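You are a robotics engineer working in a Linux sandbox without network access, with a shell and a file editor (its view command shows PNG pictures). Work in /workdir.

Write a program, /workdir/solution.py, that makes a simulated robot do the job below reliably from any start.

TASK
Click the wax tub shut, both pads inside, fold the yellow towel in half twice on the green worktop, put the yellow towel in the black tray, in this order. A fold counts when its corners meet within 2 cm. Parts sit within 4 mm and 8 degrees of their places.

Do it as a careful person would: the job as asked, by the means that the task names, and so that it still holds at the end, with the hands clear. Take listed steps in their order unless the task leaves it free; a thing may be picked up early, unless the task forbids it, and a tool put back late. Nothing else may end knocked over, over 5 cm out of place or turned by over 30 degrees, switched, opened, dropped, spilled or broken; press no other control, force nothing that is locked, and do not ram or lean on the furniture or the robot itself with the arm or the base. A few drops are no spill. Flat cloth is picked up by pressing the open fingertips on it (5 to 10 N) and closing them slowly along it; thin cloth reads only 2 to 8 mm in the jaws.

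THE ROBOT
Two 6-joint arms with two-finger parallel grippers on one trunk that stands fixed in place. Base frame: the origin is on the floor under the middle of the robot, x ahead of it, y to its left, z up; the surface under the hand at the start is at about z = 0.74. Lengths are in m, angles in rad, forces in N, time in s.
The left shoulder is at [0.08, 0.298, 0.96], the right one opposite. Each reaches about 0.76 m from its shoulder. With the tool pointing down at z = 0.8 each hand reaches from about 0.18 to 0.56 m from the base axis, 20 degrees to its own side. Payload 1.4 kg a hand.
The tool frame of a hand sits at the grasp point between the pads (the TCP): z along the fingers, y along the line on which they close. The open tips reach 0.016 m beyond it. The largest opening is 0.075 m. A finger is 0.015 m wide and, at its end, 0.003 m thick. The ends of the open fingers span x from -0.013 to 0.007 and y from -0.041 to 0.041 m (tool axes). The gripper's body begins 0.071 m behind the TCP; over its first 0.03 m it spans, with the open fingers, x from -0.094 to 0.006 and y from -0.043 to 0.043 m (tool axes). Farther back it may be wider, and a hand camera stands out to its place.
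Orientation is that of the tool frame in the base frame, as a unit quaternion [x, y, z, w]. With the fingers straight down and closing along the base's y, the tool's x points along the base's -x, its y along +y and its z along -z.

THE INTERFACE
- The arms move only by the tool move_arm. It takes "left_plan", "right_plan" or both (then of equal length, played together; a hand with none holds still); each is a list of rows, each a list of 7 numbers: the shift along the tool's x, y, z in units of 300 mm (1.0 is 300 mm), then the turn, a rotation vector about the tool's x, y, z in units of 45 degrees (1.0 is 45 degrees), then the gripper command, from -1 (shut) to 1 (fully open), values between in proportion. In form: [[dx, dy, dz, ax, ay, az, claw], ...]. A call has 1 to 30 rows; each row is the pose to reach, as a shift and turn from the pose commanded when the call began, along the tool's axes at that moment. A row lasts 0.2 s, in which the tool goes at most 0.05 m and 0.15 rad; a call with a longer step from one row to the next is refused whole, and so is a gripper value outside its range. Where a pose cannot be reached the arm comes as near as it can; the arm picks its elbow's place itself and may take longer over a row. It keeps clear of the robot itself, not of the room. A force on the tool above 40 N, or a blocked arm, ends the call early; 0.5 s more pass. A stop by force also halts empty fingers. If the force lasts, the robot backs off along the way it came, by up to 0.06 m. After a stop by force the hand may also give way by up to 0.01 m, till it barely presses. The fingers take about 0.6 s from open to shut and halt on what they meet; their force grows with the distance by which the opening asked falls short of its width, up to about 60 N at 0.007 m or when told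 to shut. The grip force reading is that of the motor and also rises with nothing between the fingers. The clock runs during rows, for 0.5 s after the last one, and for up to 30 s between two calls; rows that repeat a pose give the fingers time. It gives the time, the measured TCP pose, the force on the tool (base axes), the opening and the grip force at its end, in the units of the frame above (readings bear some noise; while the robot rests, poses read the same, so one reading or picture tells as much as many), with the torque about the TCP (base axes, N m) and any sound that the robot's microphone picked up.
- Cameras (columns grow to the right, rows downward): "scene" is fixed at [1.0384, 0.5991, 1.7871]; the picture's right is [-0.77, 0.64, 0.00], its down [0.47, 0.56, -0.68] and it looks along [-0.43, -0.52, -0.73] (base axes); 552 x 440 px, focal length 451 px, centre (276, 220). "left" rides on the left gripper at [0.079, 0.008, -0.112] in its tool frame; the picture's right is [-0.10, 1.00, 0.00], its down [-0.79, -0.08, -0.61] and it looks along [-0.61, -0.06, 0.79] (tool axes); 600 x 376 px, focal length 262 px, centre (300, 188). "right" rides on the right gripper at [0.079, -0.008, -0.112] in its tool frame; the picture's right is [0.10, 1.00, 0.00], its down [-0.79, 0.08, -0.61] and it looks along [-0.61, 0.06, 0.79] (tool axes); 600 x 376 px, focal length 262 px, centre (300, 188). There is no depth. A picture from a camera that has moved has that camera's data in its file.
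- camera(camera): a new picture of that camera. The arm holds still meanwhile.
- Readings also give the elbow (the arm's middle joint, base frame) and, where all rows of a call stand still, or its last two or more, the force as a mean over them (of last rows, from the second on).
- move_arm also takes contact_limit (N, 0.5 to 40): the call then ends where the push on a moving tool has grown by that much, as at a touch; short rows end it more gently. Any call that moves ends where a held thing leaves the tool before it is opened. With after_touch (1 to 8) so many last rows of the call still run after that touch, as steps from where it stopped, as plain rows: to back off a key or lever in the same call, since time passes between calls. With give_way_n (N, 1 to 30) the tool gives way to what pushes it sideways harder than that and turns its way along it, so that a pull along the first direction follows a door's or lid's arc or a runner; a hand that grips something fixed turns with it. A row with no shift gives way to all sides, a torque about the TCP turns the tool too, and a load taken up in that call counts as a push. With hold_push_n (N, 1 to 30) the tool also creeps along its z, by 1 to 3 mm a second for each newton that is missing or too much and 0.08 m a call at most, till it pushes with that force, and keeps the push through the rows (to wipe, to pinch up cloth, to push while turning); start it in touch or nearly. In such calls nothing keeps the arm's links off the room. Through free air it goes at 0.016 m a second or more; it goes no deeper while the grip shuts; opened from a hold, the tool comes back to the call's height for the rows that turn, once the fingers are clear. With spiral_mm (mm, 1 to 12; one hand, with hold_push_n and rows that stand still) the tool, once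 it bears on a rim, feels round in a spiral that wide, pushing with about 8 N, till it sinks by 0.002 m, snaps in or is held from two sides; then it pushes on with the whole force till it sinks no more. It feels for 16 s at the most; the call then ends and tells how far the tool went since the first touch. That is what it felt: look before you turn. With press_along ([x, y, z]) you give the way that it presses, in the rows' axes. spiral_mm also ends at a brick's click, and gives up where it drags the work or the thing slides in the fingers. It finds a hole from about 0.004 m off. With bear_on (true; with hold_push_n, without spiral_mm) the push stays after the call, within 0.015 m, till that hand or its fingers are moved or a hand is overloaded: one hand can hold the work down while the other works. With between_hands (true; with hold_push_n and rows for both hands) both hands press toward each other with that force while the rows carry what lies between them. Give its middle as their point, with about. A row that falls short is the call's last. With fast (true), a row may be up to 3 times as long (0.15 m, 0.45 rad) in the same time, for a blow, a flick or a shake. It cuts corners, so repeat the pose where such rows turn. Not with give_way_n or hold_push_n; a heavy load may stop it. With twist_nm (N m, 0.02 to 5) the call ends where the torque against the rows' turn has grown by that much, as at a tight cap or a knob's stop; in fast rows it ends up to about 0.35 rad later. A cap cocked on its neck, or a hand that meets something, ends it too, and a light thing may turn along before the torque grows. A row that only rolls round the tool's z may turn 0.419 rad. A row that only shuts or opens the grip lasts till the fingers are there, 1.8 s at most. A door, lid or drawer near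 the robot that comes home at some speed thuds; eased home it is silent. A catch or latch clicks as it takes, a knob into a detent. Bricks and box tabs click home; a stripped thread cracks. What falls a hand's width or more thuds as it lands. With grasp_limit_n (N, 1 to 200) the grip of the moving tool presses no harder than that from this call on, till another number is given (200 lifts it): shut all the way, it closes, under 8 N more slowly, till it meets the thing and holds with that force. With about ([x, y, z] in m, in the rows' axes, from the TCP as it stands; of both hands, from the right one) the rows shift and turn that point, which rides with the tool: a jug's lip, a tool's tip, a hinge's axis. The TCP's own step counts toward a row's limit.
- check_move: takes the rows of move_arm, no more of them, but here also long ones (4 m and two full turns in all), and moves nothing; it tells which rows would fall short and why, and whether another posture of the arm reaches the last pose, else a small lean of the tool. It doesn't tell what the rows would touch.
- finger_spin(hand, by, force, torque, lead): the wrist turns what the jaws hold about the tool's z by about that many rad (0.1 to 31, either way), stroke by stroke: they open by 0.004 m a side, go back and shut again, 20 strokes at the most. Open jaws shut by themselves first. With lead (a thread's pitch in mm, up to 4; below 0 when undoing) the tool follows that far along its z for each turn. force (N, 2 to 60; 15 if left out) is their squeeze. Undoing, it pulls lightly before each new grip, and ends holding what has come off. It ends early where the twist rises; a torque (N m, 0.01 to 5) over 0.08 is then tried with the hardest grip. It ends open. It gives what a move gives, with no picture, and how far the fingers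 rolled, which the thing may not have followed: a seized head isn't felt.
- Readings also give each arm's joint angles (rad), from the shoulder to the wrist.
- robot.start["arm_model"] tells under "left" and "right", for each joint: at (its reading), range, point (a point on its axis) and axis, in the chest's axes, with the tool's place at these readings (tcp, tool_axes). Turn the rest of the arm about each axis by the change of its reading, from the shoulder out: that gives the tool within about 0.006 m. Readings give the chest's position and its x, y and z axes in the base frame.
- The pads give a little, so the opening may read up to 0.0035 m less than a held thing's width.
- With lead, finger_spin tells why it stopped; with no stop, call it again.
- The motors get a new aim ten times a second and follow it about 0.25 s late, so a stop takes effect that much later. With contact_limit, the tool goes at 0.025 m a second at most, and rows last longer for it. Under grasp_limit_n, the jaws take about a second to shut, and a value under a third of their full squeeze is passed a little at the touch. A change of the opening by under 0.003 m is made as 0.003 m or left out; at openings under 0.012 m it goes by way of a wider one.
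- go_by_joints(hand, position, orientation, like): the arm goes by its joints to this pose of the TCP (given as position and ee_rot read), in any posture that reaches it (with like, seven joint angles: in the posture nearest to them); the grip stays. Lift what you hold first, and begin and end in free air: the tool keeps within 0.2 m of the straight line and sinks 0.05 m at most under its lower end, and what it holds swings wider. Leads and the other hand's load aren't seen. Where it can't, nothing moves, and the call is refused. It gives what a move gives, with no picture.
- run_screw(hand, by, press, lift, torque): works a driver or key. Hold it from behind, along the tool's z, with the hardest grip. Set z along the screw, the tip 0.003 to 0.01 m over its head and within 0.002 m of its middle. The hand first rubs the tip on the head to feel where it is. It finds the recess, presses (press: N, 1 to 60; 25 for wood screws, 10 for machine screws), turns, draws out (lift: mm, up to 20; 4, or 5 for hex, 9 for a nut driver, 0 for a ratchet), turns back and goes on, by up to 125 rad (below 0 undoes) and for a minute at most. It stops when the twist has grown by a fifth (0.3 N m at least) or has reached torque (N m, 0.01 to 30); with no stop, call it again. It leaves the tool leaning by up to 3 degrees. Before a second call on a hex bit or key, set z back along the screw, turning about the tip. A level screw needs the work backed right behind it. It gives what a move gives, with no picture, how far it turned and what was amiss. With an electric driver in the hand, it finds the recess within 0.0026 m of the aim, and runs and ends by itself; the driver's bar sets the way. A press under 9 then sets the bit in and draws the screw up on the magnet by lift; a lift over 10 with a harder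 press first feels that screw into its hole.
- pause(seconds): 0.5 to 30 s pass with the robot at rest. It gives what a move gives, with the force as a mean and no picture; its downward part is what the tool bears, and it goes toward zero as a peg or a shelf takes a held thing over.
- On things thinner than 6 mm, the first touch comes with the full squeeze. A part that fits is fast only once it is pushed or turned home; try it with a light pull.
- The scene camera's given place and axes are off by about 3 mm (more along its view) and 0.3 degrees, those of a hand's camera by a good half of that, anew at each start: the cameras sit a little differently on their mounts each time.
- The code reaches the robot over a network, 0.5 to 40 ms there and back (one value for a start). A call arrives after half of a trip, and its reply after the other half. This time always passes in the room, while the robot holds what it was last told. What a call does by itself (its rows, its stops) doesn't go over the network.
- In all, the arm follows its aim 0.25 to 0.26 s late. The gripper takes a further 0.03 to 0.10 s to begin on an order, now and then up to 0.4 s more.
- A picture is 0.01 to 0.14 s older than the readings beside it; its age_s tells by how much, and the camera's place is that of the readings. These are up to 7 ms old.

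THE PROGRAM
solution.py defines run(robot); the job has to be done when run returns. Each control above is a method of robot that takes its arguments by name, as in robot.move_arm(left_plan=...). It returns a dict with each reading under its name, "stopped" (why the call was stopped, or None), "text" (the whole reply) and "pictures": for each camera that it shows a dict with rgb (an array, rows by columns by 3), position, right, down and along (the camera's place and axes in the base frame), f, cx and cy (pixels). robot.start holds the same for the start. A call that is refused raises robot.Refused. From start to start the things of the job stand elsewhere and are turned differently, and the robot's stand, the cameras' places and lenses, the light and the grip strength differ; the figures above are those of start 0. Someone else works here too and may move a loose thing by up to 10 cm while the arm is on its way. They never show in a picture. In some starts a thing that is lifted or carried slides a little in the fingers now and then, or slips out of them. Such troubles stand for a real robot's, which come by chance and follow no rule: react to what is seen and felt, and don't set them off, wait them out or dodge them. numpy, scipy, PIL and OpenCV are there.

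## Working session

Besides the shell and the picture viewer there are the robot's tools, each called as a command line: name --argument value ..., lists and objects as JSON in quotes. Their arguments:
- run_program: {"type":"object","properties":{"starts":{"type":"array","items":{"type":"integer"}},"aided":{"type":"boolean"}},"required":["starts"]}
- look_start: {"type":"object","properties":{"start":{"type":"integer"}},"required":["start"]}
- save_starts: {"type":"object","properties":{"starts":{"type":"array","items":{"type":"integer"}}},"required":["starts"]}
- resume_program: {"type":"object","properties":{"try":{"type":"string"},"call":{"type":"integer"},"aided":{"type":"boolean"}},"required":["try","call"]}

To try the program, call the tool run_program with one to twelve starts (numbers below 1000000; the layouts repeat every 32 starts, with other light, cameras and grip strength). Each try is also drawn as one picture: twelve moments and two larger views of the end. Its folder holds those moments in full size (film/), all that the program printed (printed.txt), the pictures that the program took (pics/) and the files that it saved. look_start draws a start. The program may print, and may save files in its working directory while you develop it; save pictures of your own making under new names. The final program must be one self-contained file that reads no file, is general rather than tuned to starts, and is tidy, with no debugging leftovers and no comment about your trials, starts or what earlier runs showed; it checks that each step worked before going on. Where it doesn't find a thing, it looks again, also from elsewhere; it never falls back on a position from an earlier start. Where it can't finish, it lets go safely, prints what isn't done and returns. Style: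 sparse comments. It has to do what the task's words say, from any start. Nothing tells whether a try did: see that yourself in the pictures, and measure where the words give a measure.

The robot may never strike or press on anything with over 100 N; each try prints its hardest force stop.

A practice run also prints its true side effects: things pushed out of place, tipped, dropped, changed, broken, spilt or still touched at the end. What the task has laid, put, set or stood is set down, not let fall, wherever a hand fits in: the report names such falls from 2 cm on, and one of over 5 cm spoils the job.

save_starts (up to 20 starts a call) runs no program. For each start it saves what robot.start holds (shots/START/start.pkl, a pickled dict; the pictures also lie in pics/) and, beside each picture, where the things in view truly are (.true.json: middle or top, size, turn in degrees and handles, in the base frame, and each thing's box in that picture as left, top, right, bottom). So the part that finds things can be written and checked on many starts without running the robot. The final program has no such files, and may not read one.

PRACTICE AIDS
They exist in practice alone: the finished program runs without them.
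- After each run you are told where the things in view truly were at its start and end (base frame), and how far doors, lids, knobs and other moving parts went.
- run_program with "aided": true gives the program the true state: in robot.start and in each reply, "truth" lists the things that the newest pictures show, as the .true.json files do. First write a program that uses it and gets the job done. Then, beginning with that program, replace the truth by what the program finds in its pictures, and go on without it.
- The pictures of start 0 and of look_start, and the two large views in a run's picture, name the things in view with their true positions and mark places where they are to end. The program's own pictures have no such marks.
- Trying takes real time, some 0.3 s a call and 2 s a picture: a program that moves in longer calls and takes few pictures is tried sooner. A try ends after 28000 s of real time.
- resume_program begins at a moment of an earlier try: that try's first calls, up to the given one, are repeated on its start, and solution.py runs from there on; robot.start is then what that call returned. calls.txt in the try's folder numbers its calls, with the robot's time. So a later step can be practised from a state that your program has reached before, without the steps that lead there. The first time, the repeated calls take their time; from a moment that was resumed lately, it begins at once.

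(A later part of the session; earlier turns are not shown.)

run_program --starts '[578,579,580,581,582,583,584,585,586,587,588,589]' --aided true

```text
start 578: the program ran to its end; ended at 154 s after 128 calls; force stops 0; side effects: none; picture: runs/158_start578/film.png
truly, at the start (base frame, m): wax tub middle [0.426, 0.425, 0.772], turned 135.0 degrees; wax pad middle [0.539, 0.415, 0.748], turned 43.0 degrees; wax pad middle [0.638, 0.208, 0.748], turned -52.0 degrees; tub lid middle [0.418, 0.275, 0.747], turned 55.0 degrees; yellow towel middle [0.516, -0.048, 0.744], its own corners [[0.322, 0.102, 0.744], [0.357, -0.24, 0.743], [0.712, -0.206, 0.745], [0.673, 0.147, 0.744]], 98% lying open; green worktop top [0.602, -0.05, 0.74], turned -90.0 degrees; black tray top [0.46, -0.4, 0.744], turned -90.0 degrees; red tray middle [0.36, 0.86, 0.753], turned -90.0 degrees
truly, at the end (base frame, m): wax tub middle [0.426, 0.425, 0.772], turned 135.0 degrees; wax pad middle [0.539, 0.415, 0.748], turned 43.0 degrees; wax pad middle [0.638, 0.208, 0.748], turned -52.0 degrees; tub lid middle [0.418, 0.275, 0.747], turned 55.0 degrees; yellow towel middle [0.463, -0.406, 0.756], its own corners [[0.534, -0.31, 0.753], [0.536, -0.307, 0.758], [0.541, -0.318, 0.764], [0.536, -0.309, 0.747]], 26% lying open; green worktop top [0.602, -0.05, 0.74], turned -90.0 degrees; black tray top [0.46, -0.4, 0.744], turned -90.0 degrees; black tray middle [0.46, -0.4, 0.76], turned -90.0 degrees

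start 579: the program ran to its end; ended at 148 s after 128 calls; force stops 0; side effects: none; picture: runs/158_start579/film.png
truly, at the start (base frame, m): wax tub middle [0.405, 0.176, 0.772], turned 116.0 degrees; wax pad middle [0.29, 0.117, 0.748], turned -167.0 degrees; wax pad middle [0.628, 0.195, 0.748], turned -116.0 degrees; tub lid middle [0.517, 0.326, 0.747], turned -112.0 degrees; yellow towel middle [0.489, -0.134, 0.744], its own corners [[0.281, -0.003, 0.744], [0.348, -0.34, 0.743], [0.699, -0.273, 0.745], [0.627, 0.075, 0.744]], 98% lying open; green worktop top [0.602, -0.15, 0.74], turned -90.0 degrees; black tray top [0.46, -0.5, 0.744], turned -90.0 degrees
truly, at the end (base frame, m): wax tub middle [0.405, 0.176, 0.772], turned 116.0 degrees; wax pad middle [0.29, 0.117, 0.748], turned -167.0 degrees; wax pad middle [0.628, 0.195, 0.748], turned -116.0 degrees; tub lid middle [0.517, 0.326, 0.747], turned -112.0 degrees; yellow towel middle [0.466, -0.513, 0.756], its own corners [[0.543, -0.422, 0.752], [0.548, -0.417, 0.754], [0.552, -0.433, 0.766], [0.546, -0.423, 0.747]], 27% lying open; green worktop top [0.602, -0.15, 0.74], turned -90.0 degrees; black tray top [0.46, -0.5, 0.744], turned -90.0 degrees; black tray middle [0.46, -0.5, 0.76], turned -90.0 degrees

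start 580: the program ran to its end; ended at 151 s after 129 calls; force stops 0; side effects: none; picture: runs/158_start580/film.png
truly, at the start (base frame, m): wax tub middle [0.419, 0.174, 0.772], turned 169.0 degrees; wax pad middle [0.602, 0.212, 0.748], turned 180.0 degrees; wax pad middle [0.515, 0.113, 0.748], turned 36.0 degrees; tub lid middle [0.298, 0.3, 0.747], turned 16.0 degrees; yellow towel middle [0.476, -0.146, 0.744], its own corners [[0.281, 0.003, 0.744], [0.318, -0.339, 0.743], [0.673, -0.303, 0.745], [0.632, 0.05, 0.744]], 98% lying open; green worktop top [0.602, -0.15, 0.74], turned -90.0 degrees; black tray top [0.46, -0.5, 0.744], turned -90.0 degrees; red tray middle [0.36, 0.76, 0.753], turned -90.0 degrees
truly, at the end (base frame, m): wax tub middle [0.419, 0.174, 0.772], turned 169.0 degrees; wax pad middle [0.602, 0.212, 0.748], turned 180.0 degrees; wax pad middle [0.515, 0.113, 0.748], turned 36.0 degrees; tub lid middle [0.298, 0.3, 0.747], turned 16.0 degrees; yellow towel middle [0.461, -0.502, 0.756], its own corners [[0.537, -0.405, 0.752], [0.535, -0.402, 0.757], [0.539, -0.417, 0.764], [0.539, -0.408, 0.747]], 26% lying open; green worktop top [0.602, -0.15, 0.74], turned -90.0 degrees; black tray top [0.46, -0.5, 0.744], turned -90.0 degrees; black tray middle [0.46, -0.5, 0.76], turned -90.0 degrees

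start 581: the program ran to its end; ended at 147 s after 130 calls; force stops 0; side effects: none; picture: runs/158_start581/film.png
truly, at the start (base frame, m): wax tub middle [0.343, 0.304, 0.772], turned -173.0 degrees; wax pad middle [0.528, 0.32, 0.748], turned 60.0 degrees; wax pad middle [0.434, 0.446, 0.748], turned -103.0 degrees; tub lid middle [0.209, 0.316, 0.747], turned -86.0 degrees; yellow towel middle [0.45, 0.013, 0.744], its own corners [[0.25, 0.155, 0.744], [0.299, -0.185, 0.743], [0.652, -0.137, 0.745], [0.599, 0.214, 0.744]], 98% lying open; green worktop top [0.502, 0.0, 0.74], turned -90.0 degrees; black tray top [0.36, -0.35, 0.744], turned -90.0 degrees; black tray middle [0.36, -0.35, 0.76], turned -90.0 degrees
truly, at the end (base frame, m): wax tub middle [0.343, 0.304, 0.772], turned -173.0 degrees; wax pad middle [0.528, 0.32, 0.748], turned 60.0 degrees; wax pad middle [0.434, 0.446, 0.748], turned -103.0 degrees; tub lid middle [0.209, 0.316, 0.747], turned -86.0 degrees; yellow towel middle [0.36, -0.357, 0.756], its own corners [[0.435, -0.26, 0.753], [0.435, -0.259, 0.758], [0.441, -0.271, 0.766], [0.436, -0.261, 0.747]], 26% lying open; green worktop top [0.502, 0.0, 0.74], turned -90.0 degrees; black tray top [0.36, -0.35, 0.744], turned -90.0 degrees; black tray middle [0.36, -0.35, 0.76], turned -90.0 degrees

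start 582: the program ran to its end; ended at 147 s after 125 calls; force stops 0; side effects: none; picture: runs/158_start582/film.png
truly, at the start (base frame, m): wax tub middle [0.393, 0.368, 0.772], turned -162.0 degrees; wax pad middle [0.691, 0.274, 0.748], turned 167.0 degrees; wax pad middle [0.41, 0.271, 0.748], turned 81.0 degrees; tub lid middle [0.443, 0.183, 0.747], turned 58.0 degrees; yellow towel middle [0.58, -0.044, 0.744], its own corners [[0.381, 0.1, 0.744], [0.426, -0.241, 0.743], [0.781, -0.197, 0.745], [0.731, 0.156, 0.744]], 98% lying open; green worktop top [0.652, -0.05, 0.74], turned -90.0 degrees; black tray top [0.51, -0.4, 0.744], turned -90.0 degrees
truly, at the end (base frame, m): wax tub middle [0.393, 0.368, 0.772], turned -162.0 degrees; wax pad middle [0.691, 0.274, 0.748], turned 167.0 degrees; wax pad middle [0.41, 0.271, 0.748], turned 81.0 degrees; tub lid middle [0.443, 0.183, 0.747], turned 58.0 degrees; yellow towel middle [0.51, -0.405, 0.756], its own corners [[0.583, -0.316, 0.752], [0.586, -0.303, 0.754], [0.59, -0.315, 0.763], [0.583, -0.314, 0.747]], 26% lying open; green worktop top [0.652, -0.05, 0.74], turned -90.0 degrees; black tray top [0.51, -0.4, 0.744], turned -90.0 degrees; black tray middle [0.51, -0.4, 0.76], turned -90.0 degrees

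start 583: the program ran to its end; ended at 139 s after 120 calls; force stops 0; side effects: none; picture: runs/158_start583/film.png
truly, at the start (base frame, m): wax tub middle [0.348, 0.074, 0.772], turned -9.0 degrees; wax pad middle [0.602, 0.16, 0.748], turned -11.0 degrees; wax pad middle [0.492, 0.323, 0.748], turned -154.0 degrees; tub lid middle [0.326, 0.177, 0.747], turned -41.0 degrees; yellow towel middle [0.472, -0.128, 0.744], its own corners [[0.272, 0.014, 0.744], [0.32, -0.326, 0.743], [0.674, -0.278, 0.745], [0.621, 0.073, 0.744]], 98% lying open; green worktop top [0.602, -0.15, 0.74], turned -90.0 degrees; black tray top [0.46, -0.5, 0.744], turned -90.0 degrees; red tray middle [0.36, 0.76, 0.753], turned -90.0 degrees
truly, at the end (base frame, m): wax tub middle [0.348, 0.074, 0.772], turned -9.0 degrees; wax pad middle [0.602, 0.16, 0.748], turned -11.0 degrees; wax pad middle [0.492, 0.323, 0.748], turned -154.0 degrees; tub lid middle [0.326, 0.177, 0.747], turned -41.0 degrees; yellow towel middle [0.466, -0.505, 0.756], its own corners [[0.55, -0.417, 0.752], [0.545, -0.409, 0.758], [0.552, -0.423, 0.763], [0.551, -0.419, 0.747]], 26% lying open; green worktop top [0.602, -0.15, 0.74], turned -90.0 degrees; black tray top [0.46, -0.5, 0.744], turned -90.0 degrees; black tray middle [0.46, -0.5, 0.76], turned -90.0 degrees; red tray middle [0.36, 0.76, 0.753], turned -90.0 degrees

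start 584: the program ran to its end; ended at 148 s after 135 calls; force stops 0; side effects: none; picture: runs/158_start584/film.png
truly, at the start (base frame, m): wax tub middle [0.557, 0.339, 0.772], turned 72.0 degrees; wax pad middle [0.404, 0.113, 0.748], turned 67.0 degrees; wax pad middle [0.491, 0.164, 0.748], turned -9.0 degrees; tub lid middle [0.35, 0.249, 0.747], turned 66.0 degrees; yellow towel middle [0.513, -0.146, 0.744], its own corners [[0.32, 0.005, 0.744], [0.352, -0.336, 0.743], [0.708, -0.306, 0.745], [0.672, 0.048, 0.744]], 97% lying open; green worktop top [0.602, -0.15, 0.74], turned -90.0 degrees; black tray top [0.46, -0.5, 0.744], turned -90.0 degrees
truly, at the end (base frame, m): wax tub middle [0.557, 0.339, 0.772], turned 72.0 degrees; wax pad middle [0.404, 0.113, 0.748], turned 67.0 degrees; wax pad middle [0.491, 0.164, 0.748], turned -9.0 degrees; tub lid middle [0.35, 0.249, 0.747], turned 66.0 degrees; yellow towel middle [0.459, -0.526, 0.756], its own corners [[0.541, -0.448, 0.753], [0.533, -0.418, 0.747], [0.539, -0.43, 0.759], [0.542, -0.449, 0.747]], 27% lying open; green worktop top [0.602, -0.15, 0.74], turned -90.0 degrees; black tray top [0.46, -0.5, 0.744], turned -90.0 degrees; black tray middle [0.46, -0.5, 0.76], turned -90.0 degrees

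start 585: the program ran to its end; ended at 149 s after 133 calls; force stops 0; side effects: none; picture: runs/158_start585/film.png
truly, at the start (base frame, m): wax tub middle [0.337, 0.311, 0.772], turned 58.0 degrees; wax pad middle [0.194, 0.422, 0.748], turned -1.0 degrees; wax pad middle [0.479, 0.297, 0.748], turned -117.0 degrees; tub lid middle [0.306, 0.437, 0.747], turned -92.0 degrees; yellow towel middle [0.501, 0.014, 0.744], its own corners [[0.3, 0.155, 0.744], [0.351, -0.185, 0.743], [0.704, -0.135, 0.745], [0.649, 0.216, 0.744]], 97% lying open; green worktop top [0.502, 0.0, 0.74], turned -90.0 degrees; black tray top [0.36, -0.35, 0.744], turned -90.0 degrees; black tray middle [0.36, -0.35, 0.76], turned -90.0 degrees
truly, at the end (base frame, m): wax tub middle [0.337, 0.311, 0.772], turned 58.0 degrees; wax pad middle [0.194, 0.422, 0.748], turned -1.0 degrees; wax pad middle [0.479, 0.297, 0.748], turned -117.0 degrees; tub lid middle [0.306, 0.437, 0.747], turned -92.0 degrees; yellow towel middle [0.361, -0.354, 0.756], its own corners [[0.435, -0.258, 0.753], [0.434, -0.254, 0.759], [0.439, -0.266, 0.764], [0.436, -0.258, 0.747]], 26% lying open; green worktop top [0.502, 0.0, 0.74], turned -90.0 degrees; black tray top [0.36, -0.35, 0.744], turned -90.0 degrees; black tray middle [0.36, -0.35, 0.76], turned -90.0 degrees

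start 586: the program ran to its end; ended at 142 s after 128 calls; force stops 0; side effects: none; picture: runs/158_start586/film.png
truly, at the start (base frame, m): wax tub middle [0.26, 0.135, 0.772], turned 89.0 degrees; wax pad middle [0.366, 0.168, 0.748], turned 50.0 degrees; wax pad middle [0.507, 0.201, 0.748], turned -69.0 degrees; tub lid middle [0.209, 0.361, 0.747], turned -91.0 degrees; yellow towel middle [0.499, -0.065, 0.744], its own corners [[0.315, 0.097, 0.744], [0.327, -0.246, 0.743], [0.684, -0.236, 0.745], [0.669, 0.119, 0.744]], 98% lying open; green worktop top [0.502, -0.1, 0.74], turned -90.0 degrees; black tray top [0.36, -0.45, 0.744], turned -90.0 degrees; black tray middle [0.36, -0.45, 0.76], turned -90.0 degrees
truly, at the end (base frame, m): wax tub middle [0.26, 0.135, 0.772], turned 89.0 degrees; wax pad middle [0.366, 0.168, 0.748], turned 50.0 degrees; wax pad middle [0.507, 0.201, 0.748], turned -69.0 degrees; tub lid middle [0.209, 0.361, 0.747], turned -91.0 degrees; yellow towel middle [0.364, -0.453, 0.756], its own corners [[0.443, -0.365, 0.752], [0.443, -0.354, 0.757], [0.446, -0.367, 0.764], [0.444, -0.365, 0.747]], 26% lying open; green worktop top [0.502, -0.1, 0.74], turned -90.0 degrees; black tray top [0.36, -0.45, 0.744], turned -90.0 degrees; black tray middle [0.36, -0.45, 0.76], turned -90.0 degrees

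start 587: the program ran to its end; ended at 155 s after 128 calls; force stops 0; side effects: none; picture: runs/158_start587/film.png
truly, at the start (base frame, m): wax tub middle [0.314, 0.168, 0.772], turned -32.0 degrees; wax pad middle [0.527, 0.285, 0.748], turned -125.0 degrees; wax pad middle [0.435, 0.248, 0.748], turned 85.0 degrees; tub lid middle [0.469, 0.447, 0.747], turned 31.0 degrees; yellow towel middle [0.502, -0.023, 0.744], its own corners [[0.306, 0.124, 0.744], [0.345, -0.217, 0.743], [0.7, -0.179, 0.745], [0.656, 0.174, 0.744]], 98% lying open; green worktop top [0.552, -0.05, 0.74], turned -90.0 degrees; black tray top [0.41, -0.4, 0.744], turned -90.0 degrees; red tray middle [0.31, 0.86, 0.753], turned -90.0 degrees; black tray middle [0.41, -0.4, 0.76], turned -90.0 degrees
truly, at the end (base frame, m): wax tub middle [0.314, 0.168, 0.772], turned -32.0 degrees; wax pad middle [0.527, 0.285, 0.748], turned -125.0 degrees; wax pad middle [0.435, 0.248, 0.748], turned 85.0 degrees; tub lid middle [0.469, 0.447, 0.747], turned 31.0 degrees; yellow towel middle [0.413, -0.403, 0.756], its own corners [[0.488, -0.307, 0.752], [0.489, -0.306, 0.758], [0.492, -0.318, 0.766], [0.49, -0.311, 0.747]], 26% lying open; green worktop top [0.552, -0.05, 0.74], turned -90.0 degrees; black tray top [0.41, -0.4, 0.744], turned -90.0 degrees; black tray middle [0.41, -0.4, 0.76], turned -90.0 degrees

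start 588: the program ran to its end; ended at 150 s after 128 calls; force stops 0; side effects: none; picture: runs/158_start588/film.png
truly, at the start (base frame, m): wax tub middle [0.291, 0.423, 0.772], turned 179.0 degrees; wax pad middle [0.339, 0.567, 0.748], turned 116.0 degrees; wax pad middle [0.33, 0.327, 0.748], turned -132.0 degrees; tub lid middle [0.546, 0.355, 0.747], turned 164.0 degrees; yellow towel middle [0.479, 0.054, 0.744], its own corners [[0.289, 0.209, 0.744], [0.315, -0.134, 0.743], [0.671, -0.109, 0.745], [0.641, 0.245, 0.744]], 98% lying open; green worktop top [0.552, 0.05, 0.74], turned -90.0 degrees; black tray top [0.41, -0.3, 0.744], turned -90.0 degrees; black tray middle [0.41, -0.3, 0.76], turned -90.0 degrees
truly, at the end (base frame, m): wax tub middle [0.291, 0.423, 0.772], turned 179.0 degrees; wax pad middle [0.339, 0.567, 0.748], turned 116.0 degrees; wax pad middle [0.33, 0.327, 0.748], turned -132.0 degrees; tub lid middle [0.546, 0.355, 0.747], turned 164.0 degrees; yellow towel middle [0.407, -0.31, 0.756], its own corners [[0.478, -0.213, 0.752], [0.481, -0.207, 0.757], [0.487, -0.222, 0.763], [0.481, -0.217, 0.747]], 27% lying open; green worktop top [0.552, 0.05, 0.74], turned -90.0 degrees; black tray top [0.41, -0.3, 0.744], turned -90.0 degrees; black tray middle [0.41, -0.3, 0.76], turned -90.0 degrees

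start 589: the program ran to its end; ended at 155 s after 133 calls; force stops 0; side effects: none; picture: runs/158_start589/film.png
truly, at the start (base frame, m): wax tub middle [0.321, 0.298, 0.772], turned 103.0 degrees; wax pad middle [0.533, 0.477, 0.748], turned 91.0 degrees; wax pad middle [0.515, 0.34, 0.748], turned 45.0 degrees; tub lid middle [0.343, 0.492, 0.747], turned -7.0 degrees; yellow towel middle [0.552, 0.073, 0.744], its own corners [[0.38, 0.248, 0.744], [0.368, -0.095, 0.743], [0.725, -0.111, 0.745], [0.734, 0.245, 0.744]], 98% lying open; green worktop top [0.602, 0.05, 0.74], turned -90.0 degrees; black tray top [0.46, -0.3, 0.744], turned -90.0 degrees; black tray middle [0.46, -0.3, 0.76], turned -90.0 degrees
truly, at the end (base frame, m): wax tub middle [0.321, 0.298, 0.772], turned 103.0 degrees; wax pad middle [0.533, 0.477, 0.748], turned 91.0 degrees; wax pad middle [0.515, 0.34, 0.748], turned 45.0 degrees; tub lid middle [0.343, 0.492, 0.747], turned -7.0 degrees; yellow towel middle [0.456, -0.318, 0.756], its own corners [[0.537, -0.231, 0.752], [0.536, -0.22, 0.756], [0.54, -0.233, 0.764], [0.534, -0.231, 0.747]], 26% lying open; green worktop top [0.602, 0.05, 0.74], turned -90.0 degrees; black tray top [0.46, -0.3, 0.744], turned -90.0 degrees; black tray middle [0.46, -0.3, 0.76], turned -90.0 degrees
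```

```bash
cd /workdir && python3 dev/t42.py 158 12; grep -hE " miss | left \[\[" runs/158_*/debug.txt | paste - - | cut -c1-150; grep -E "AGAIN|STOP" runs/158_*/debug.txt; sed -n '/MARK stow/,$p' runs/158_start584/debug.txt | cut -c1-220
```

```text
                Ax1   Ay1   Bx1   By1   Ax2   Ay2   Bx2   By2   Cx2   Cy2    Ax    Ay    Bx    By    Cx    Cy    m1    m2    mS  m2_3  mS_3
 12 over 20: [0 1 1 4 4]
158_start584     -4    -2    -1     9    -2    -1    -5    24    -7    16    -1     1    -9    31    -3    19     9    25    32    25    32
158_start579     -3    -1     3    14    -4    -0     0     6    -6    -4    -3     1     2     6     6   -10    14    12    16    21    22
158_start588     -1     2     2    10    -2     2     1     6    -2    -5    -3     4     0    10     6    -5    10    11    16    19    18
158_start583     -3    -2    -2    13    -0    -2    -6     6    -4    -1    -1     2    -6    10     1    -4    14    10    16    17    17
158_start580     -3     1    -3    13    -1     0    -4    -1    -5   -10    -2     3    -4     6     0    -9    14    12    16    22    19
158_start589     -4     1     1     8    -3     1     4     6     1    -5     3     0     2    11     6    -2     8    11    14    20    18
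158_start581     -2     0     1    11    -2     0    -3    -1    -5    -7    -1     1    -1     2     5   -10    11     9    13    23    22
158_start582     -2     0     2    14    -2    -1     3     6     2    -3     0    -2     3    11     7    -1    14     9    13    18    17
158_start586     -0    -1     2    10    -0    -2     1     5    -0    -5    -1     0    -1    11     2    -2    10    10    13    19    17
158_start585     -6     3    -0    10    -4     4    -3     4    -3    -4    -1     0    -2     4     3    -8    10     8    13    18    19
158_start587     -6     5     3    14    -4     5    -0    -2    -2    -4    -2     4    -1     5     2    -7    14     9    12    17    20
158_start578     -5    -4     1    11    -4    -4    -0    -3    -1    -8    -2    -1     0     2     5    -9    11     8    12    19    20
mean           -3.3   0.3   0.8  11.4  -2.5   0.2  -1.1   4.6  -2.6  -3.4  -1.2   1.1  -1.4   9.1   3.3  -4.0  11.6  11.1  15.6  19.7  20.2
sd              1.8   2.3   1.9   2.0   1.5   2.3   3.1   6.6   2.6   6.2   1.5   1.8   3.3   7.4   2.9   7.6   2.1   4.3   5.2   2.6   4.0
  66.9 miss [[-2.2, 1.5, -2.4], [-3.0, 0.7, -1.6]]	  69.0 left [[0.1, 0.4, -2.1], [0.1, 0.4, -0.9]]
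 105.3 miss [[-1.1, 0.7, -0.5]]	 108.0 left [[-0.4, -0.3, -0.5]]
  60.3 miss [[-1.4, 0.9, -3.2], [-3.8, -0.0, -2.3]]	  62.5 left [[0.4, -0.6, -2.8], [0.5, 0.5, -2.0]]
  99.3 miss [[-3.0, 0.7, -0.4]]	 102.5 left [[0.4, 0.8, -0.5]]
  62.4 miss [[-2.3, -0.4, -3.4], [-0.5, -0.2, -0.1]]	  65.6 left [[-0.5, 0.3, -3.8], [-0.2, -0.1, -0.4]]
 101.1 miss [[-5.4, -2.2, -0.3]]	 105.3 left [[-2.0, -1.1, -1.3]]
  59.2 miss [[1.0, -0.1, -1.0], [3.1, 1.9, 0.0]]	  61.2 left [[0.7, 0.0, -0.8], [0.3, 0.5, 0.7]]
  98.1 miss [[-3.3, -3.2, -1.7]]	 100.6 left [[-0.3, -0.3, -2.2]]
  48.1 miss [[-0.2, 1.9, -2.0], [-2.8, -0.5, -2.2]]	  49.9 left [[0.3, -0.1, -3.5], [0.1, 0.4, -0.6]]
  91.5 miss [[-1.0, 1.8, -2.2]]	  95.1 left [[-0.7, 0.5, -1.5]]
  50.6 miss [[-0.1, 1.1, -2.7], [-1.5, 0.5, -1.7]]	  51.6 left [[0.0, -0.1, -2.7], [0.2, 0.8, -1.7]]
  91.6 miss [[-2.4, 1.8, -1.5]]	  94.1 left [[-0.5, 0.5, -2.1]]
  51.3 miss [[-0.8, -0.4, -3.8], [-0.5, 1.2, -1.9]]	  53.3 left [[-0.5, -0.3, -3.8], [-0.3, 0.2, -1.7]]
  92.4 miss [[-1.7, -0.1, -0.7]]	  94.7 left [[-0.8, 0.0, -0.8]]
  50.5 miss [[-1.1, 0.2, -0.9], [-1.5, 1.4, -2.2]]	  52.6 left [[-0.5, 0.1, -0.6], [0.6, -0.1, -1.2]]
  94.3 miss [[-3.2, -1.4, -0.4]]	  96.6 left [[-0.2, 0.0, -1.2]]
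  51.3 miss [[-2.0, 1.1, -3.1], [-3.0, 0.1, -1.4]]	  54.3 left [[-0.2, -0.1, -3.1], [1.4, 0.8, -0.9]]
  92.7 miss [[-3.0, 1.3, -0.5]]	  94.9 left [[-0.5, 0.7, -0.4]]
  59.5 miss [[-0.7, 1.7, 0.9], [-0.7, 0.3, -0.9]]	  62.5 left [[-0.3, -0.8, -0.3], [-0.8, -0.5, -0.8]]
 104.1 miss [[-2.9, -0.3, -1.9]]	 107.5 left [[-0.1, 0.2, -2.2]]
  55.3 miss [[-2.5, 1.0, -0.4], [-0.2, 1.7, -2.6]]	  58.7 left [[-0.7, 0.4, -0.5], [0.1, 0.1, -2.0]]
  98.0 miss [[-1.1, -2.6, 2.9]]	 101.4 left [[0.3, -0.3, 2.0]]
  55.9 miss [[1.5, -0.8, -0.8], [0.7, -0.7, -3.0]]	  58.7 left [[0.1, -0.4, -0.6], [1.0, 1.0, -2.5]]
 105.8 miss [[1.9, 3.8, -2.7]]	 108.1 left [[-0.5, 0.4, -5.3]]
runs/158_start579/debug.txt:  41.6 STOP stopped in row 7 (left hand): the held thing left the tool; the commanded pose is now the measured one
runs/158_start580/debug.txt:  42.4 STOP stopped in row 5 (right hand): the held thing left the tool; the commanded pose is now the measured one
runs/158_start581/debug.txt:  36.1 STOP stopped in row 4 (right hand): the held thing left the tool; the commanded pose is now the measured one
runs/158_start581/debug.txt:  38.2 STOP stopped in row 1 (right hand): the held thing left the tool; the commanded pose is now the measured one
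runs/158_start584/debug.txt:  35.4 STOP stopped in row 4 (right hand): the held thing left the tool; the commanded pose is now the measured one
runs/158_start584/debug.txt: 119.6 STOP stopped in row 10 (right hand): the held thing left the tool; the commanded pose is now the measured one
runs/158_start585/debug.txt:  35.6 STOP stopped in row 5 (left hand): the held thing left the tool; the commanded pose is now the measured one
runs/158_start585/debug.txt:  79.3 STOP stopped in row 4 (right hand): the held thing left the tool; the commanded pose is now the measured one
runs/158_start586/debug.txt:  33.6 STOP stopped in row 5 (right hand): the held thing left the tool; the commanded pose is now the measured one
runs/158_start587/debug.txt:  42.1 STOP stopped in row 6 (left hand): the held thing left the tool; the commanded pose is now the measured one
runs/158_start589/debug.txt:  35.5 STOP stopped in row 5 (left hand): the held thing left the tool; the commanded pose is now the measured one
runs/158_start589/debug.txt:  88.9 STOP stopped in row 3 (right hand): the held thing left the tool; the commanded pose is now the measured one
 100.8 MARK stow 91
 103.4 find [[320.3, -63.3], [328.3, -253.2], [531.7, -229.7], [505.9, -30.0]] [11.5 26.1 22.8  9.9]
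 103.4    TOWEL  [[496, -68, 749], [491, -44, 743], [490, -52, 757], [498, -67, 743]] 0.77 0.27
 103.4 PROBE 0.028 0.068 0.22
 103.4 room 123.7
 107.2 approach right [ 402.1 -243.9  756. ] [ 399.5 -242.7  756. ]
 109.5 approach right [ 399.5 -242.7  756. ] [ 399.3 -242.9  756. ]
 115.8 pressed | r tip [ 393.3 -213.6  746.9] F [ 1.2  0.  10.2] w 74.0 g 0
 119.6 STOP stopped in row 10 (right hand): the held thing left the tool; the commanded pose is now the measured one
 120.5 pressed | r tip [ 391.6 -207.9  744.7] F [1.  0.3 9.7] w 26.7 g 3
 124.3 shut | r tip [ 391.9 -201.9  748.4] F [-0.2 -0.7  7.3] w 12.4 g 44
 125.6 lift | r tip [ 389.8 -202.7  775.6] F [ 0.1  0.  -2. ] w 12.3 g 44
 126.8    TOWEL lift [[492, -86, 749], [486, -61, 743], [486, -70, 756], [493, -85, 743]] 0.819 0.22
 133.2 over | r tip [ 432.3 -498.6  808.9] F [-4.1  3.   0. ] w 12.2 g 43
 134.4    TOWEL over [[545, -411, 753], [540, -379, 747], [545, -390, 758], [546, -412, 747]] 0.851 0.21
 136.3 mid | r tip [ 434.8 -542.8  773.5] F [-4.6  3.9  0.4] w 12.2 g 44
 137.5    TOWEL mid [[541, -428, 753], [533, -397, 747], [539, -408, 759], [542, -428, 747]] 0.815 0.23
 137.5 trailing 114.3
 138.8 trailing 112.2
 144.1 STOWED | r tip [ 428.1 -560.8  880.8] F [ 1.9  0.  -0.7] w 39.9 g 0
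 145.3    TOWEL STOWED [[541, -448, 753], [533, -418, 747], [539, -430, 759], [542, -449, 747]] 0.776 0.27
 146.1 anchored [ -0.9   2.6 -11.3]
 148.2 stowed [[-90.7, -116.5], [102.2, 103.0]]
```

```bash
cd /workdir && sed -n '/MARK second_fold/,/MARK stow/p' runs/158_start584/debug.txt | cut -c1-220; grep -h "overhang right" runs/158_*/debug.txt | grep -v "149.5"; ls runs/158_start584/pics | tail -40 | tr '\n' ' '
```

```text
  60.1 MARK second_fold 58
  64.2 find [[302.8, 30.8], [335.1, -334.6], [515.1, -309.6], [482.4, 49.1]] [9.6 3.1 3.  1.9]
  64.2    TOWEL  [[474, 41, 757], [508, -305, 757], [510, -314, 745], [478, 43, 744]] 0.759 0.51
  64.2 pitch 0.0
  64.2 room 47.7
  67.7 approach right [ 433.1 -317.   748. ] [ 427.4 -318.4  748. ]
  70.1 approach right [ 427.4 -318.4  748. ] [ 427.5 -319.   748. ]
  76.2 pressed | r tip [ 422.8 -301.4  742. ] F [0.3 0.2 8.8] w 48.1 g 0
  83.0 shut | r tip [ 420.8 -290.6  743. ] F [0.2 0.2 4.8] w 7.3 g 45
  84.6 lift | r tip [ 419.3 -290.3  776. ] F [-0.5  0.7 -2.2] w 7.3 g 45
  85.8    TOWEL lift [[477, 30, 757], [488, -316, 778], [476, -315, 748], [480, 31, 744]] 0.795 0.47
  85.8 back 85.8
  88.8 corner scene right [501.6 -59.6 748. ]
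  88.8    TOWEL far [[494, -69, 757], [493, -301, 894], [479, -307, 859], [498, -67, 744]] 0.902 0.32
  88.8 back 90.8
  92.4 miss [[-1.7, -0.1, -0.7]]
  94.7 left [[-0.8, 0.0, -0.8]]
  95.9 overhang right [37, 'h'] radius 145.0
  95.9 laid | r tip [ 414.6 -107.   766.5] F [-0.4 -0.4  0.3] w 7.0 g 44
  95.9    TOWEL laid [[496, -68, 752], [475, -126, 798], [470, -146, 768], [498, -67, 744]] 0.804 0.24
  95.9 lean -10.863039441556985
  99.6 FOLD2 | r tip [ 416.3 -125.4  859.1] F [-0.7  0.5 -1.7] w 55.0 g 0
 100.8    TOWEL FOLD2 [[496, -68, 749], [491, -44, 743], [490, -52, 757], [498, -67, 743]] 0.77 0.27
 100.8 MARK stow 91
 109.3 overhang right [14, 'h'] radius 145.0
 103.7 overhang right [11, 'h'] radius 145.0
 106.5 overhang right [7, 'h'] radius 145.0
 101.8 overhang right [15, 'h'] radius 146.4
  96.3 overhang right [11, 'h'] radius 145.7
  95.4 overhang right [15, 'h'] radius 145.0
  95.9 overhang right [37, 'h'] radius 145.0
  97.8 overhang right [13, 'h'] radius 147.1
  96.2 overhang right [10, 'h'] radius 145.0
 108.7 overhang right [13, 'h'] radius 145.0
 102.7 overhang right [16, 'h'] radius 148.5
 109.3 overhang right [11, 'h'] radius 147.8
096_scene.json 096_scene.png 102_right.json 102_right.png 107_right.json 107_right.png 108_scene.json 108_scene.png 110_scene.json 110_scene.png 111_scene.json 111_scene.png 114_right.json 114_right.png 118_right.json 118_right.png 132_right.json 132_right.png 134_scene.json 134_scene.png 137_right.json 137_right.png 138_scene.json 138_scene.png 141_right.json 141_right.png 142_scene.json 142_scene.png 144_scene.json 144_scene.png 149_right.json 149_right.png 150_scene.json 150_scene.png 153_scene.json 153_scene.png 154_scene.json 154_scene.png 155_scene.json 155_scene.png 
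```

```bash
cd /workdir && cat src/b_vision.py
```

```text
def chroma(rgb):
    f = np.log(np.maximum(rgb, 0) + 8.0)
    return np.stack([f[..., 0] - f[..., 1], f[..., 2] - f[..., 1], f[..., 1]], -1)


def is_colour(kind, tone):
    """tone: log red/green, log blue/green and log brightness, each less that of the worktop."""
    r, b, light = tone[..., 0], tone[..., 1], tone[..., 2]
    if kind == "green":
        return (np.abs(r) < 0.16) & (np.abs(b) < 0.14)
    if kind == "pad":
        return (r > 0.64) & (b < 0.05)
    if kind == "towel":
        return (r > 0.22) & (r < 0.64) & (b < -0.15) & (light > -0.7)
    if kind == "lid":
        return (r > 0.14) & (r < 0.5) & (b > 0.02) & (b < 0.35) & (light > -0.65)
    if kind == "white":
        return is_colour("lid", tone) & (light > 0.15)
    if kind == "tub":
        return (b - r > 0.42) & (b > 0.15)
    return (r > 0.1) & (r < 0.6) & (b > 0.03) & (light < -0.65)


class View:
    """One picture, with its camera's corrected pose."""

    def __init__(self, picture, arm=None, scene_fix=np.zeros(6)):
        self.rgb = picture["rgb"].astype(np.float32)
        self.f, self.centre = picture["f"], np.array([picture["cx"], picture["cy"]]) - 0.5
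        self.arm = arm
        p = np.array(picture["position"], float)
        R = Rotation.from_matrix(np.c_[picture["right"], picture["down"], picture["along"]]).as_matrix()
        if arm:
            hand_p, hand_R, _ = arm.chain(arm.motor)
            self.q, p, R = arm.q, hand_R.T @ (p - hand_p) - TIP, hand_R.T @ R
        self.mount = (p, R)
        self.aim(scene_fix)
        tone = chroma(cv2.GaussianBlur(self.rgb, (0, 0), 0.8))
        greenish = tone[(tone[..., 0] < -0.08) & (tone[..., 1] < -0.05) & (tone[..., 2] > 3.9)]
        self.green = np.median(greenish, 0) if len(greenish) > 300 else np.array([-0.3, -0.2, 4.8])
        self.tone = tone - self.green

    def aim(self, scene_fix):
        p, R = self.mount
        if self.arm:
            hand_p, hand_R, _ = self.arm.fk(self.q)
            self.p, self.R = hand_p + hand_R @ p, hand_R @ R
        else:
            self.p, self.R = p + scene_fix[:3], rot(scene_fix[3:]) @ R

    def pixel(self, points):
        d = (np.asarray(points) - self.p) @ self.R
        return self.centre + self.f * d[..., :2] / np.maximum(d[..., 2:], 1e-3)

    def ray(self, pixels):
        d = (np.asarray(pixels, float) - self.centre) / self.f
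        return np.concatenate([d, np.ones_like(d[..., :1])], -1) @ self.R.T

    def place(self, pixels, z):
        d = self.ray(pixels)
        return self.p + d * (z - self.p[2]) / np.minimum(d[..., 2:], -1e-3)

    def mask(self, kind):
        return is_colour(kind, self.tone).astype(np.uint8)

    def bare(self, shape):
        """The share of a shape in the picture that shows only worktop or towel."""
        tone = self.tone[shape > 0]
        return np.mean(is_colour("green", tone) | is_colour("towel", tone)) if len(tone) > 30 else 0.0

    def towel_mask(self, least=200):
        """Yellow patches within the arms' range; wood is redder and darker."""
        mask = cv2.morphologyEx(self.mask("towel"), cv2.MORPH_OPEN, np.ones((3, 3), np.uint8))
        count, labels, stats, middles = cv2.connectedComponentsWithStats(mask)
        keep = np.zeros(count, np.uint8)
        for i in range(1, count):
            if stats[i, cv2.CC_STAT_AREA] > least:
                x, y, _ = self.place(middles[i], TABLE)
                r, b, light = np.median(self.tone[labels == i], 0)
                keep[i] = 0.1 < x < 0.8 and abs(y) < 0.65 and b < -0.27 and light > -0.25 and r < 0.58
        return keep[labels]

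    def edges(self, pixels, normals, reach, accept):
        """The strongest colour step along each normal whose two sides pass accept(inner, outer)."""
        t = np.arange(-reach - 3, reach + 3.01, 0.5)
        side = np.c_[-normals[:, 1], normals[:, 0]]
        profile = 0
        for k in (-1, 0, 1):
            uv = (pixels[:, None] + t[None, :, None] * normals[:, None] + k * side[:, None]).astype(np.float32)
            profile = profile + cv2.remap(self.rgb, uv[..., 0], uv[..., 1], cv2.INTER_LINEAR,
                                          borderMode=cv2.BORDER_REPLICATE) / 3
        m = np.arange(6, len(t) - 6)
        inner = (profile[:, m - 3] + profile[:, m - 4] + profile[:, m - 5]) / 3
        outer = (profile[:, m + 3] + profile[:, m + 4] + profile[:, m + 5]) / 3
        size = np.linalg.norm(outer - inner, axis=2) + 1e-6
        change = (outer - inner) / size[..., None]
        strength = ((profile[:, m + 1] - profile[:, m - 1]) * change).sum(2)
        strength *= accept(chroma(inner) - self.green, chroma(outer) - self.green)
        i, k = np.arange(len(pixels)), strength.argmax(1)
        around = profile[i[:, None], m[k][:, None] + np.arange(-4, 5)] - inner[i, k][:, None]
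        share = np.clip((around * change[i, k][:, None]).sum(2) / size[i, k][:, None], 0, 1)
        found = pixels + (t[m[k]] + 0.5 * (4.5 - share.sum(1)))[:, None] * normals
        inside = np.all((found > 3) & (found < np.array(self.rgb.shape[1::-1]) - 4), axis=1)
        return found, (strength[i, k] > 2) & inside

    def border(self, mask, accept, reach=2):
        """Sub-pixel points on a mask's outline, and their outward normals."""
        lines = [c[:, 0] for c in cv2.findContours(mask, cv2.RETR_EXTERNAL, cv2.CHAIN_APPROX_NONE)[0]]
        if not lines:
            return np.zeros((0, 2)), np.zeros((0, 2))
        along = np.vstack([np.roll(c, -3, 0) - np.roll(c, 3, 0) for c in lines]).astype(float)
        normals = np.c_[-along[:, 1], along[:, 0]] / np.maximum(np.linalg.norm(along, axis=1), 1e-6)[:, None]
        found, good = self.edges(np.vstack(lines).astype(float), normals, reach, accept)
        return found[good], normals[good]

    def outline(self, mask, inside, z):
        """Places at height z where a mask's patches meet the bare worktop, and their outward normals."""
        found, normals = self.border(mask, lambda a, b: inside(a) & is_colour("green", b))
        u, v = np.clip((found + 6 * normals).round().astype(int), 0, np.array(mask.shape[::-1]) - 1).T
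        bare = is_colour("green", self.tone[v, u])
        found, normals = found[bare], normals[bare]
        places = self.place(found, z)
        out = np.cross(self.place(found + np.c_[-normals[:, 1], normals[:, 0]], z) - places, UP)
        out *= np.sign((out * (self.place(found + normals, z) - places)).sum(1))[:, None]
        return places, out / np.maximum(np.linalg.norm(out, axis=1), 1e-9)[:, None]

    def towel_border(self, z=CLOTH, least=200):
        return self.outline(self.towel_mask(least), lambda tone: is_colour("towel", tone), z)


def fit_line(points, normal, scale):
    """Robust line n . p = d through points, starting from a normal."""
    d = np.median(points @ normal)
    for width in (4, 3, 2, 1, 1):
        weight = 1 / (1 + ((points @ normal - d) / (scale * width)) ** 2) ** 2
        middle = np.average(points, 0, weight)
        spread = ((points - middle) * weight[:, None]).T @ (points - middle)
        best = np.linalg.eigh(spread[:2, :2])[1][:, 0]
        normal = at(best * np.sign(best @ normal[:2]), 0)
        d = middle @ normal
    return normal, d


def find_corner(border, guess, normals, span=0.07, slack=0.025):
    """The corner near guess whose two edges face along normals; also the edges' true normals."""
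    places, out = border
    for _ in range(2):
        lines = []
        for n, other in (normals, normals[::-1]):
            offset = places - guess
            near = (out @ n > 0.85) & (np.abs(offset @ n) < slack) & (offset @ other < slack) & (offset @ other > -span)
            if near.sum() < 6 or np.ptp(places[near] @ other) < 0.012:
                return None
            lines.append(fit_line(places[near], n, 0.001))
        normals = [line[0] for line in lines]
        if abs(normals[0] @ normals[1]) > 0.5:
            return None
        guess = at(np.linalg.solve(np.array(normals)[:, :2], [line[1] for line in lines]), places[0, 2])
        slack = 0.008
    return guess, normals


def edge_line(border, point, normal, half=0.06, slack=0.03):
    """The stretch of outline near a point that faces along normal: its point abreast of that one, and its normal."""
    places, out = border
    along = np.cross(UP, normal)
    for slack in (slack, 0.006):
        offset = places - point
        near = (out @ normal > 0.85) & (np.abs(offset @ normal) < slack) & (np.abs(offset @ along) < half)
        if near.sum() < 10 or np.ptp(places[near] @ along) < 0.015:
            return None
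        found, d = fit_line(places[near], normal, 0.001)
        point = point + normal * (d - point @ found) / (normal @ found)
    return point, found


def rounded_edge(view, point, normal, radius, half, slack):
    """The outermost place, abreast of a point, of a rounded edge of the towel; its outline is where sight grazes it."""
    found = edge_line(view.towel_border(TABLE + radius), at(point, TABLE + radius), normal, half, slack)
    if not found:
        return None
    sight = view.p - found[0]
    return found[0] - normal * radius * (np.hypot(sight @ normal, sight[2]) / sight[2] - 1)


def towel_corners(view, z=CLOTH):
    """Near left, near right, far right and far left corner."""
    border = view.towel_border(z, 700)
    places = border[0]
    places = places[(places[:, 0] > 0.1) & (places[:, 0] < 1.0) & (np.abs(places[:, 1]) < 0.7)]
    if len(places) < 60:
        return None
    middle, size, angle = cv2.minAreaRect((places[:, :2] * 1000).astype(np.float32))
    box = np.c_[cv2.boxPoints((middle, size, angle)) / 1000, np.full(4, z)]
    yaw = (np.radians(angle) + np.pi / 4) % (np.pi / 2) - np.pi / 4
    ahead, left = way(yaw), way(yaw + np.pi / 2)
    corners = []
    for a, b in ((-ahead, left), (-ahead, -left), (ahead, -left), (ahead, left)):
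        guess = box[np.argmax(box @ (a + b))]
        found = find_corner(border, guess, [a, b], span=0.12) or find_corner(border, guess, [a, b], span=0.3)
        corners.append(found[0] if found else guess)
    return np.array(corners)


def towel_axes(corners):
    left = unit(at(corners[0] + corners[3] - corners[1] - corners[2], 0))
    return np.cross(left, UP), left


def worktop_edge(view):
    """The x of the worktop's near edge."""
    labels, stats = cv2.connectedComponentsWithStats(cv2.erode(view.mask("green"), np.ones((3, 3), np.uint8)))[1:3]
    v, u = np.nonzero(labels == 1 + np.argmax(stats[1:, cv2.CC_STAT_AREA]))
    return np.percentile(view.place(np.c_[u, v], TABLE)[:, 0], 0.3) - 0.005


def gaps(kind, foot, frame, origin, rays):
    """By how much each ray misses a round thing; zero on its silhouette."""
    o, d = (origin - foot) @ frame, rays @ frame
    slope = d[..., :2] / np.minimum(d[..., 2:], -1e-3)
    nearest = o[2] - (slope @ o[:2]) / np.maximum((slope ** 2).sum(-1), 1e-9)
    return np.min([np.linalg.norm(o[:2] + slope * (np.clip(nearest, low, high) - o[2])[..., None], axis=-1) - radius
                   for radius, low, high in SHAPES[kind]], axis=0)


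def silhouette(view, kind, foot, frame=np.eye(3)):
    mask = np.zeros(view.rgb.shape[:2], np.uint8)
    ring = np.array([way(a) for a in np.linspace(0, 2 * np.pi, 48)])
    for radius, low, high in SHAPES[kind]:
        points = foot + np.vstack([ring * radius + UP * low, ring * radius + UP * high]) @ frame.T
        if np.all((points - view.p) @ view.R[:, 2] > 0.03):
            cv2.fillConvexPoly(mask, cv2.convexHull((view.pixel(points) * 16).astype(np.int32)), 1, shift=4)
    return mask


def fit_round(view, kind, foot, frame=np.eye(3), height=1e-4, reach=8, close=False):
    """Fits a round thing's foot, whose height may be off by so much. Returns it and the share of its outline seen."""
    def accept(inner, outer):
        if kind == "mouth":
            return (outer[..., 1] - outer[..., 0] > 0.4) & (inner[..., 1] - inner[..., 0] < outer[..., 1] - outer[..., 0] - 0.15)
        ground = is_colour("green", outer) | is_colour("towel", outer)
        if kind == "tub" and not close:
            return ground & ~is_colour("green", inner) & ~is_colour("towel", inner) & ~is_colour("pad", inner)
        if kind != "tub" and close:
            ground = (~is_colour(kind, outer) | (outer[..., 2] < inner[..., 2] - 0.2)) & ~is_colour("dark", outer)
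        return ground & is_colour(kind, inner)

    guess, share = foot, 0.0
    for reach in (reach, reach // 2, 2):
        mask = silhouette(view, kind, foot, frame)
        rays = view.ray(view.border(mask, accept, reach)[0])
        if len(rays) < 12:
            return foot, 0.0
        pixel = norm(foot - view.p) / view.f

        def misfit(x):
            return np.r_[gaps(kind, x, frame, view.p, rays) / pixel, (x - guess) @ frame[:, 2] / height]

        fit = least_squares(misfit, foot, loss=robust(len(rays), reach / 4), x_scale=1e-3)
        foot = fit.x
        share = (np.abs(fit.fun[:-1]) < 1.2).sum() / (3.2 * np.sqrt(mask.sum()))
    return foot, share


def robust(count, scale):
    """Cauchy loss on the first count residuals, squares on the rest."""
    def loss(z):
        k = np.where(np.arange(len(z)) < count, 1 / scale ** 2, 1e-9)
        return np.array([np.log1p(k * z) / k, 1 / (1 + k * z), -k / (1 + k * z) ** 2])
    return loss


def find_round(view, kind, level=TABLE):
    """The feet of all such things that stand in plain view, the clearest first."""
    mask = cv2.morphologyEx(view.mask("white" if kind == "lid" else kind), cv2.MORPH_OPEN, np.ones((2, 2), np.uint8))
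    if kind == "tub":
        mask = cv2.morphologyEx(mask, cv2.MORPH_CLOSE, np.ones((5, 5), np.uint8))
    stats, middles = cv2.connectedComponentsWithStats(mask)[2:]
    found = []
    for i in 1 + np.flatnonzero(stats[1:, cv2.CC_STAT_AREA] > 15):
        foot = at(view.place(middles[i], level + 0.6 * SHAPES[kind][0][2]), level)
        if not (0.1 < foot[0] < 0.85 and -0.2 < foot[1] < 0.8):
            continue
        area = silhouette(view, kind, foot).sum()
        if (0.06 if kind == "tub" else 0.25) * area < stats[i, cv2.CC_STAT_AREA] < 2.3 * area:
            foot, share = fit_round(view, kind, foot, reach=int(np.clip(0.35 * np.sqrt(area), 4, 24)))
            found.append((share, foot))
    feet = []
    for share, foot in sorted(found, key=lambda item: -item[0]):
        if share > 0.35 and all(norm(foot - other) > 0.035 for other in feet):
            feet.append(foot)
    return feet


def filling(view, tub):
    """The height of the topmost pad's face in the open tub (0 without one), and how well a level pad fits the view."""
    v, u = np.nonzero(silhouette(view, "mouth", tub))
    orange = view.mask("pad")[v, u] > 0
    fits = [(1 - orange.mean(), 0.0)]
    for z in np.arange(0.037, 0.071, 0.002):
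        places = view.place(np.c_[u, v], tub[2] + z)[:, :2] - tub[:2]
        for shift in [np.zeros(2)] + [0.0017 * way(a)[:2] for a in np.arange(8) * np.pi / 4]:
            fits.append((np.mean((np.linalg.norm(places - shift, axis=1) < 0.0228) == orange), z))
    return max(fits)[::-1]


def calibrate(rig, views, corners):
    """Fits the arms' joint offsets and the scene camera's pose so that all views agree. Returns each arm's agreeing sightings."""
    spread = np.array([0.007, 0.007, 0.009, 0.06, 0.03, 0.03, 0.0025, 0.0025, 0.0025])
    marks = [("corner", corner) for corner in corners]
    marks += [(kind, foot) for kind in KINDS for foot in find_round(views[0], kind)]
    prior = np.r_[spread, spread, [0.004] * 3, [0.006] * 3, np.full(2 * len(marks), 0.1)]
    upright = np.array([0.0, 0.25, 1.6, 1.3, 1.57, 0.0])

    def apply(x):
        for arm, part in zip(rig.arms, (x[:9], x[9:18])):
            arm.offsets = part[:6]
            arm.shift = part[6:] + arm.chain(upright)[0] - arm.chain(upright + part[:6])[0]
        rig.scene_fix = x[18:24]
        for view in views:
            view.aim(rig.scene_fix)
        return np.array([place for _, place in marks]) + np.c_[x[24:].reshape(-1, 2), np.zeros(len(marks))]

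    def misfit(x):
        places = apply(x)
        return np.concatenate([(view.pixel(places[i]) - pixel) * weight for view, i, pixel, weight in seen] + [x / prior])

    x = np.zeros(len(prior))
    for slack in (0.06, 0.02, 0.012):
        places, seen = apply(x), []
        ahead, left = unit(places[3] - places[0]), unit(places[0] - places[1])
        for view in views:
            border = view.towel_border()
            for i, normals in enumerate(([-ahead, left], [-ahead, -left], [ahead, -left], [ahead, left])):
                found = find_corner(border, places[i], normals, 0.06 + slack, slack)
                if found:
                    blur = np.hypot(0.5, 0.002 * view.f / norm(found[0] - view.p))
                    seen.append((view, i, view.pixel(found[0]), 1 / blur))
            for kind in KINDS if slack < 0.05 else ():
                for foot in find_round(view, kind):
                    seen += [(view, i, view.pixel(foot), 1.5) for i in range(4, len(marks))
                             if marks[i][0] == kind and norm(foot - places[i]) < slack]
        x = least_squares(misfit, x, loss=robust(2 * len(seen), slack * 150), x_scale=prior, max_nfev=15).x
    errors = np.linalg.norm(misfit(x)[:2 * len(seen)].reshape(-1, 2), axis=1)
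    return [int(sum(view.arm is arm and error < 2.5 for (view, *_), error in zip(seen, errors))) for arm in rig.arms]


def peaks(values, width, count=3):
    """The places where values crowd, the densest first."""
    found = []
    while len(values) > 5 and len(found) < count:
        near = np.exp(-((values[:, None] - values) / width) ** 2)
        found.append(np.average(values, weights=near[near.sum(1).argmax()]))
        values = values[np.abs(values - found[-1]) > 3 * width]
    return found


def find_tray(view):
    """The middle and the turn of the dark square that lies on the worktop; part of it may be hidden."""
    mask = cv2.morphologyEx(view.mask("dark"), cv2.MORPH_OPEN, np.ones((3, 3), np.uint8))
    if view.arm:
        # The hand's own fingers are as dark.
        height, width = mask.shape
        cv2.fillConvexPoly(mask, np.int32([[0, 1], [0.3, 0.35], [0.7, 0.35], [1, 1]] * np.array([width, height])), 0)
    places, out = view.outline(mask, lambda tone: tone[..., 2] < -0.5, TABLE)
    # On the sides that face away from the camera the outline is the rim's.
    sight = view.p - places
    places = places + sight * (TRAY_RIM / sight[:, 2] * ((sight * out).sum(1) < 0))[:, None]
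    near = np.flatnonzero((places[:, 0] > 0.1) & (places[:, 0] < 0.85) & (places[:, 1] > -0.85) & (places[:, 1] < 0.1))
    near, options = near[::1 + len(near) // 500], []
    for turn in np.radians(np.arange(-44, 45)):
        axes = np.array([way(turn), way(turn + np.pi / 2)])
        spots, faces = places[near] @ axes.T, out[near] @ axes.T
        guesses = np.where(np.abs(faces) > 0.85, spots - np.sign(faces) * TRAY / 2, np.inf)
        for middle in product(*(peaks(column[np.isfinite(column)], 0.006) for column in guesses.T)):
            fits = np.exp(-((guesses - middle) / 0.006) ** 2) * (np.abs(spots - middle)[:, ::-1] < TRAY / 2)
            if min(np.ptp(spots[fits[:, k] > 0.5, 1 - k]) if fits[:, k].max() > 0.5 else 0 for k in (0, 1)) > 0.08:
                options.append((fits.sum(0).prod(), at(middle @ axes, TABLE), turn))
    trays = [(middle, turn) for _, middle, turn in sorted(options, key=lambda option: -option[0])[:20] if middle[0] > 0.25]
    return next((tray for tray in trays if shows_tray(view, tray)), None)


def shows_tray(view, tray):
    """Whether the view bears out that the tray lies there: no worktop shows within it."""
    middle, turn = tray
    rim = np.array([middle + UP * 0.02 + way(turn + a) * TRAY * 0.62 for a in np.radians([45, 135, 225, 315])])
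    inside = cv2.fillConvexPoly(np.zeros(view.rgb.shape[:2], np.uint8), view.pixel(rim).clip(-1e4, 1e4).astype(np.int32), 1) > 0
    return inside.any() and view.mask("green")[inside].mean() < 0.04


def beside(tray, p):
    """How far a place lies to the left of the tray."""
    middle, turn = tray
    return (p - middle) @ way(turn + np.pi / 2) - TRAY / 2


def towel_extent(view, tray):
    """How far the towel reaches from the tray's middle: its least and greatest place, ahead and to the left."""
    middle, turn = tray
    v, u = np.nonzero(view.towel_mask())
    places = (view.place(np.c_[u, v], TABLE + 0.025) - middle) @ np.array([way(turn), way(turn + np.pi / 2)]).T
    places = places[np.abs(places).max(1) < TRAY + 0.05]
    return np.percentile(places, [1, 99], axis=0) if len(places) > 300 else np.full((2, 2), np.inf)
```

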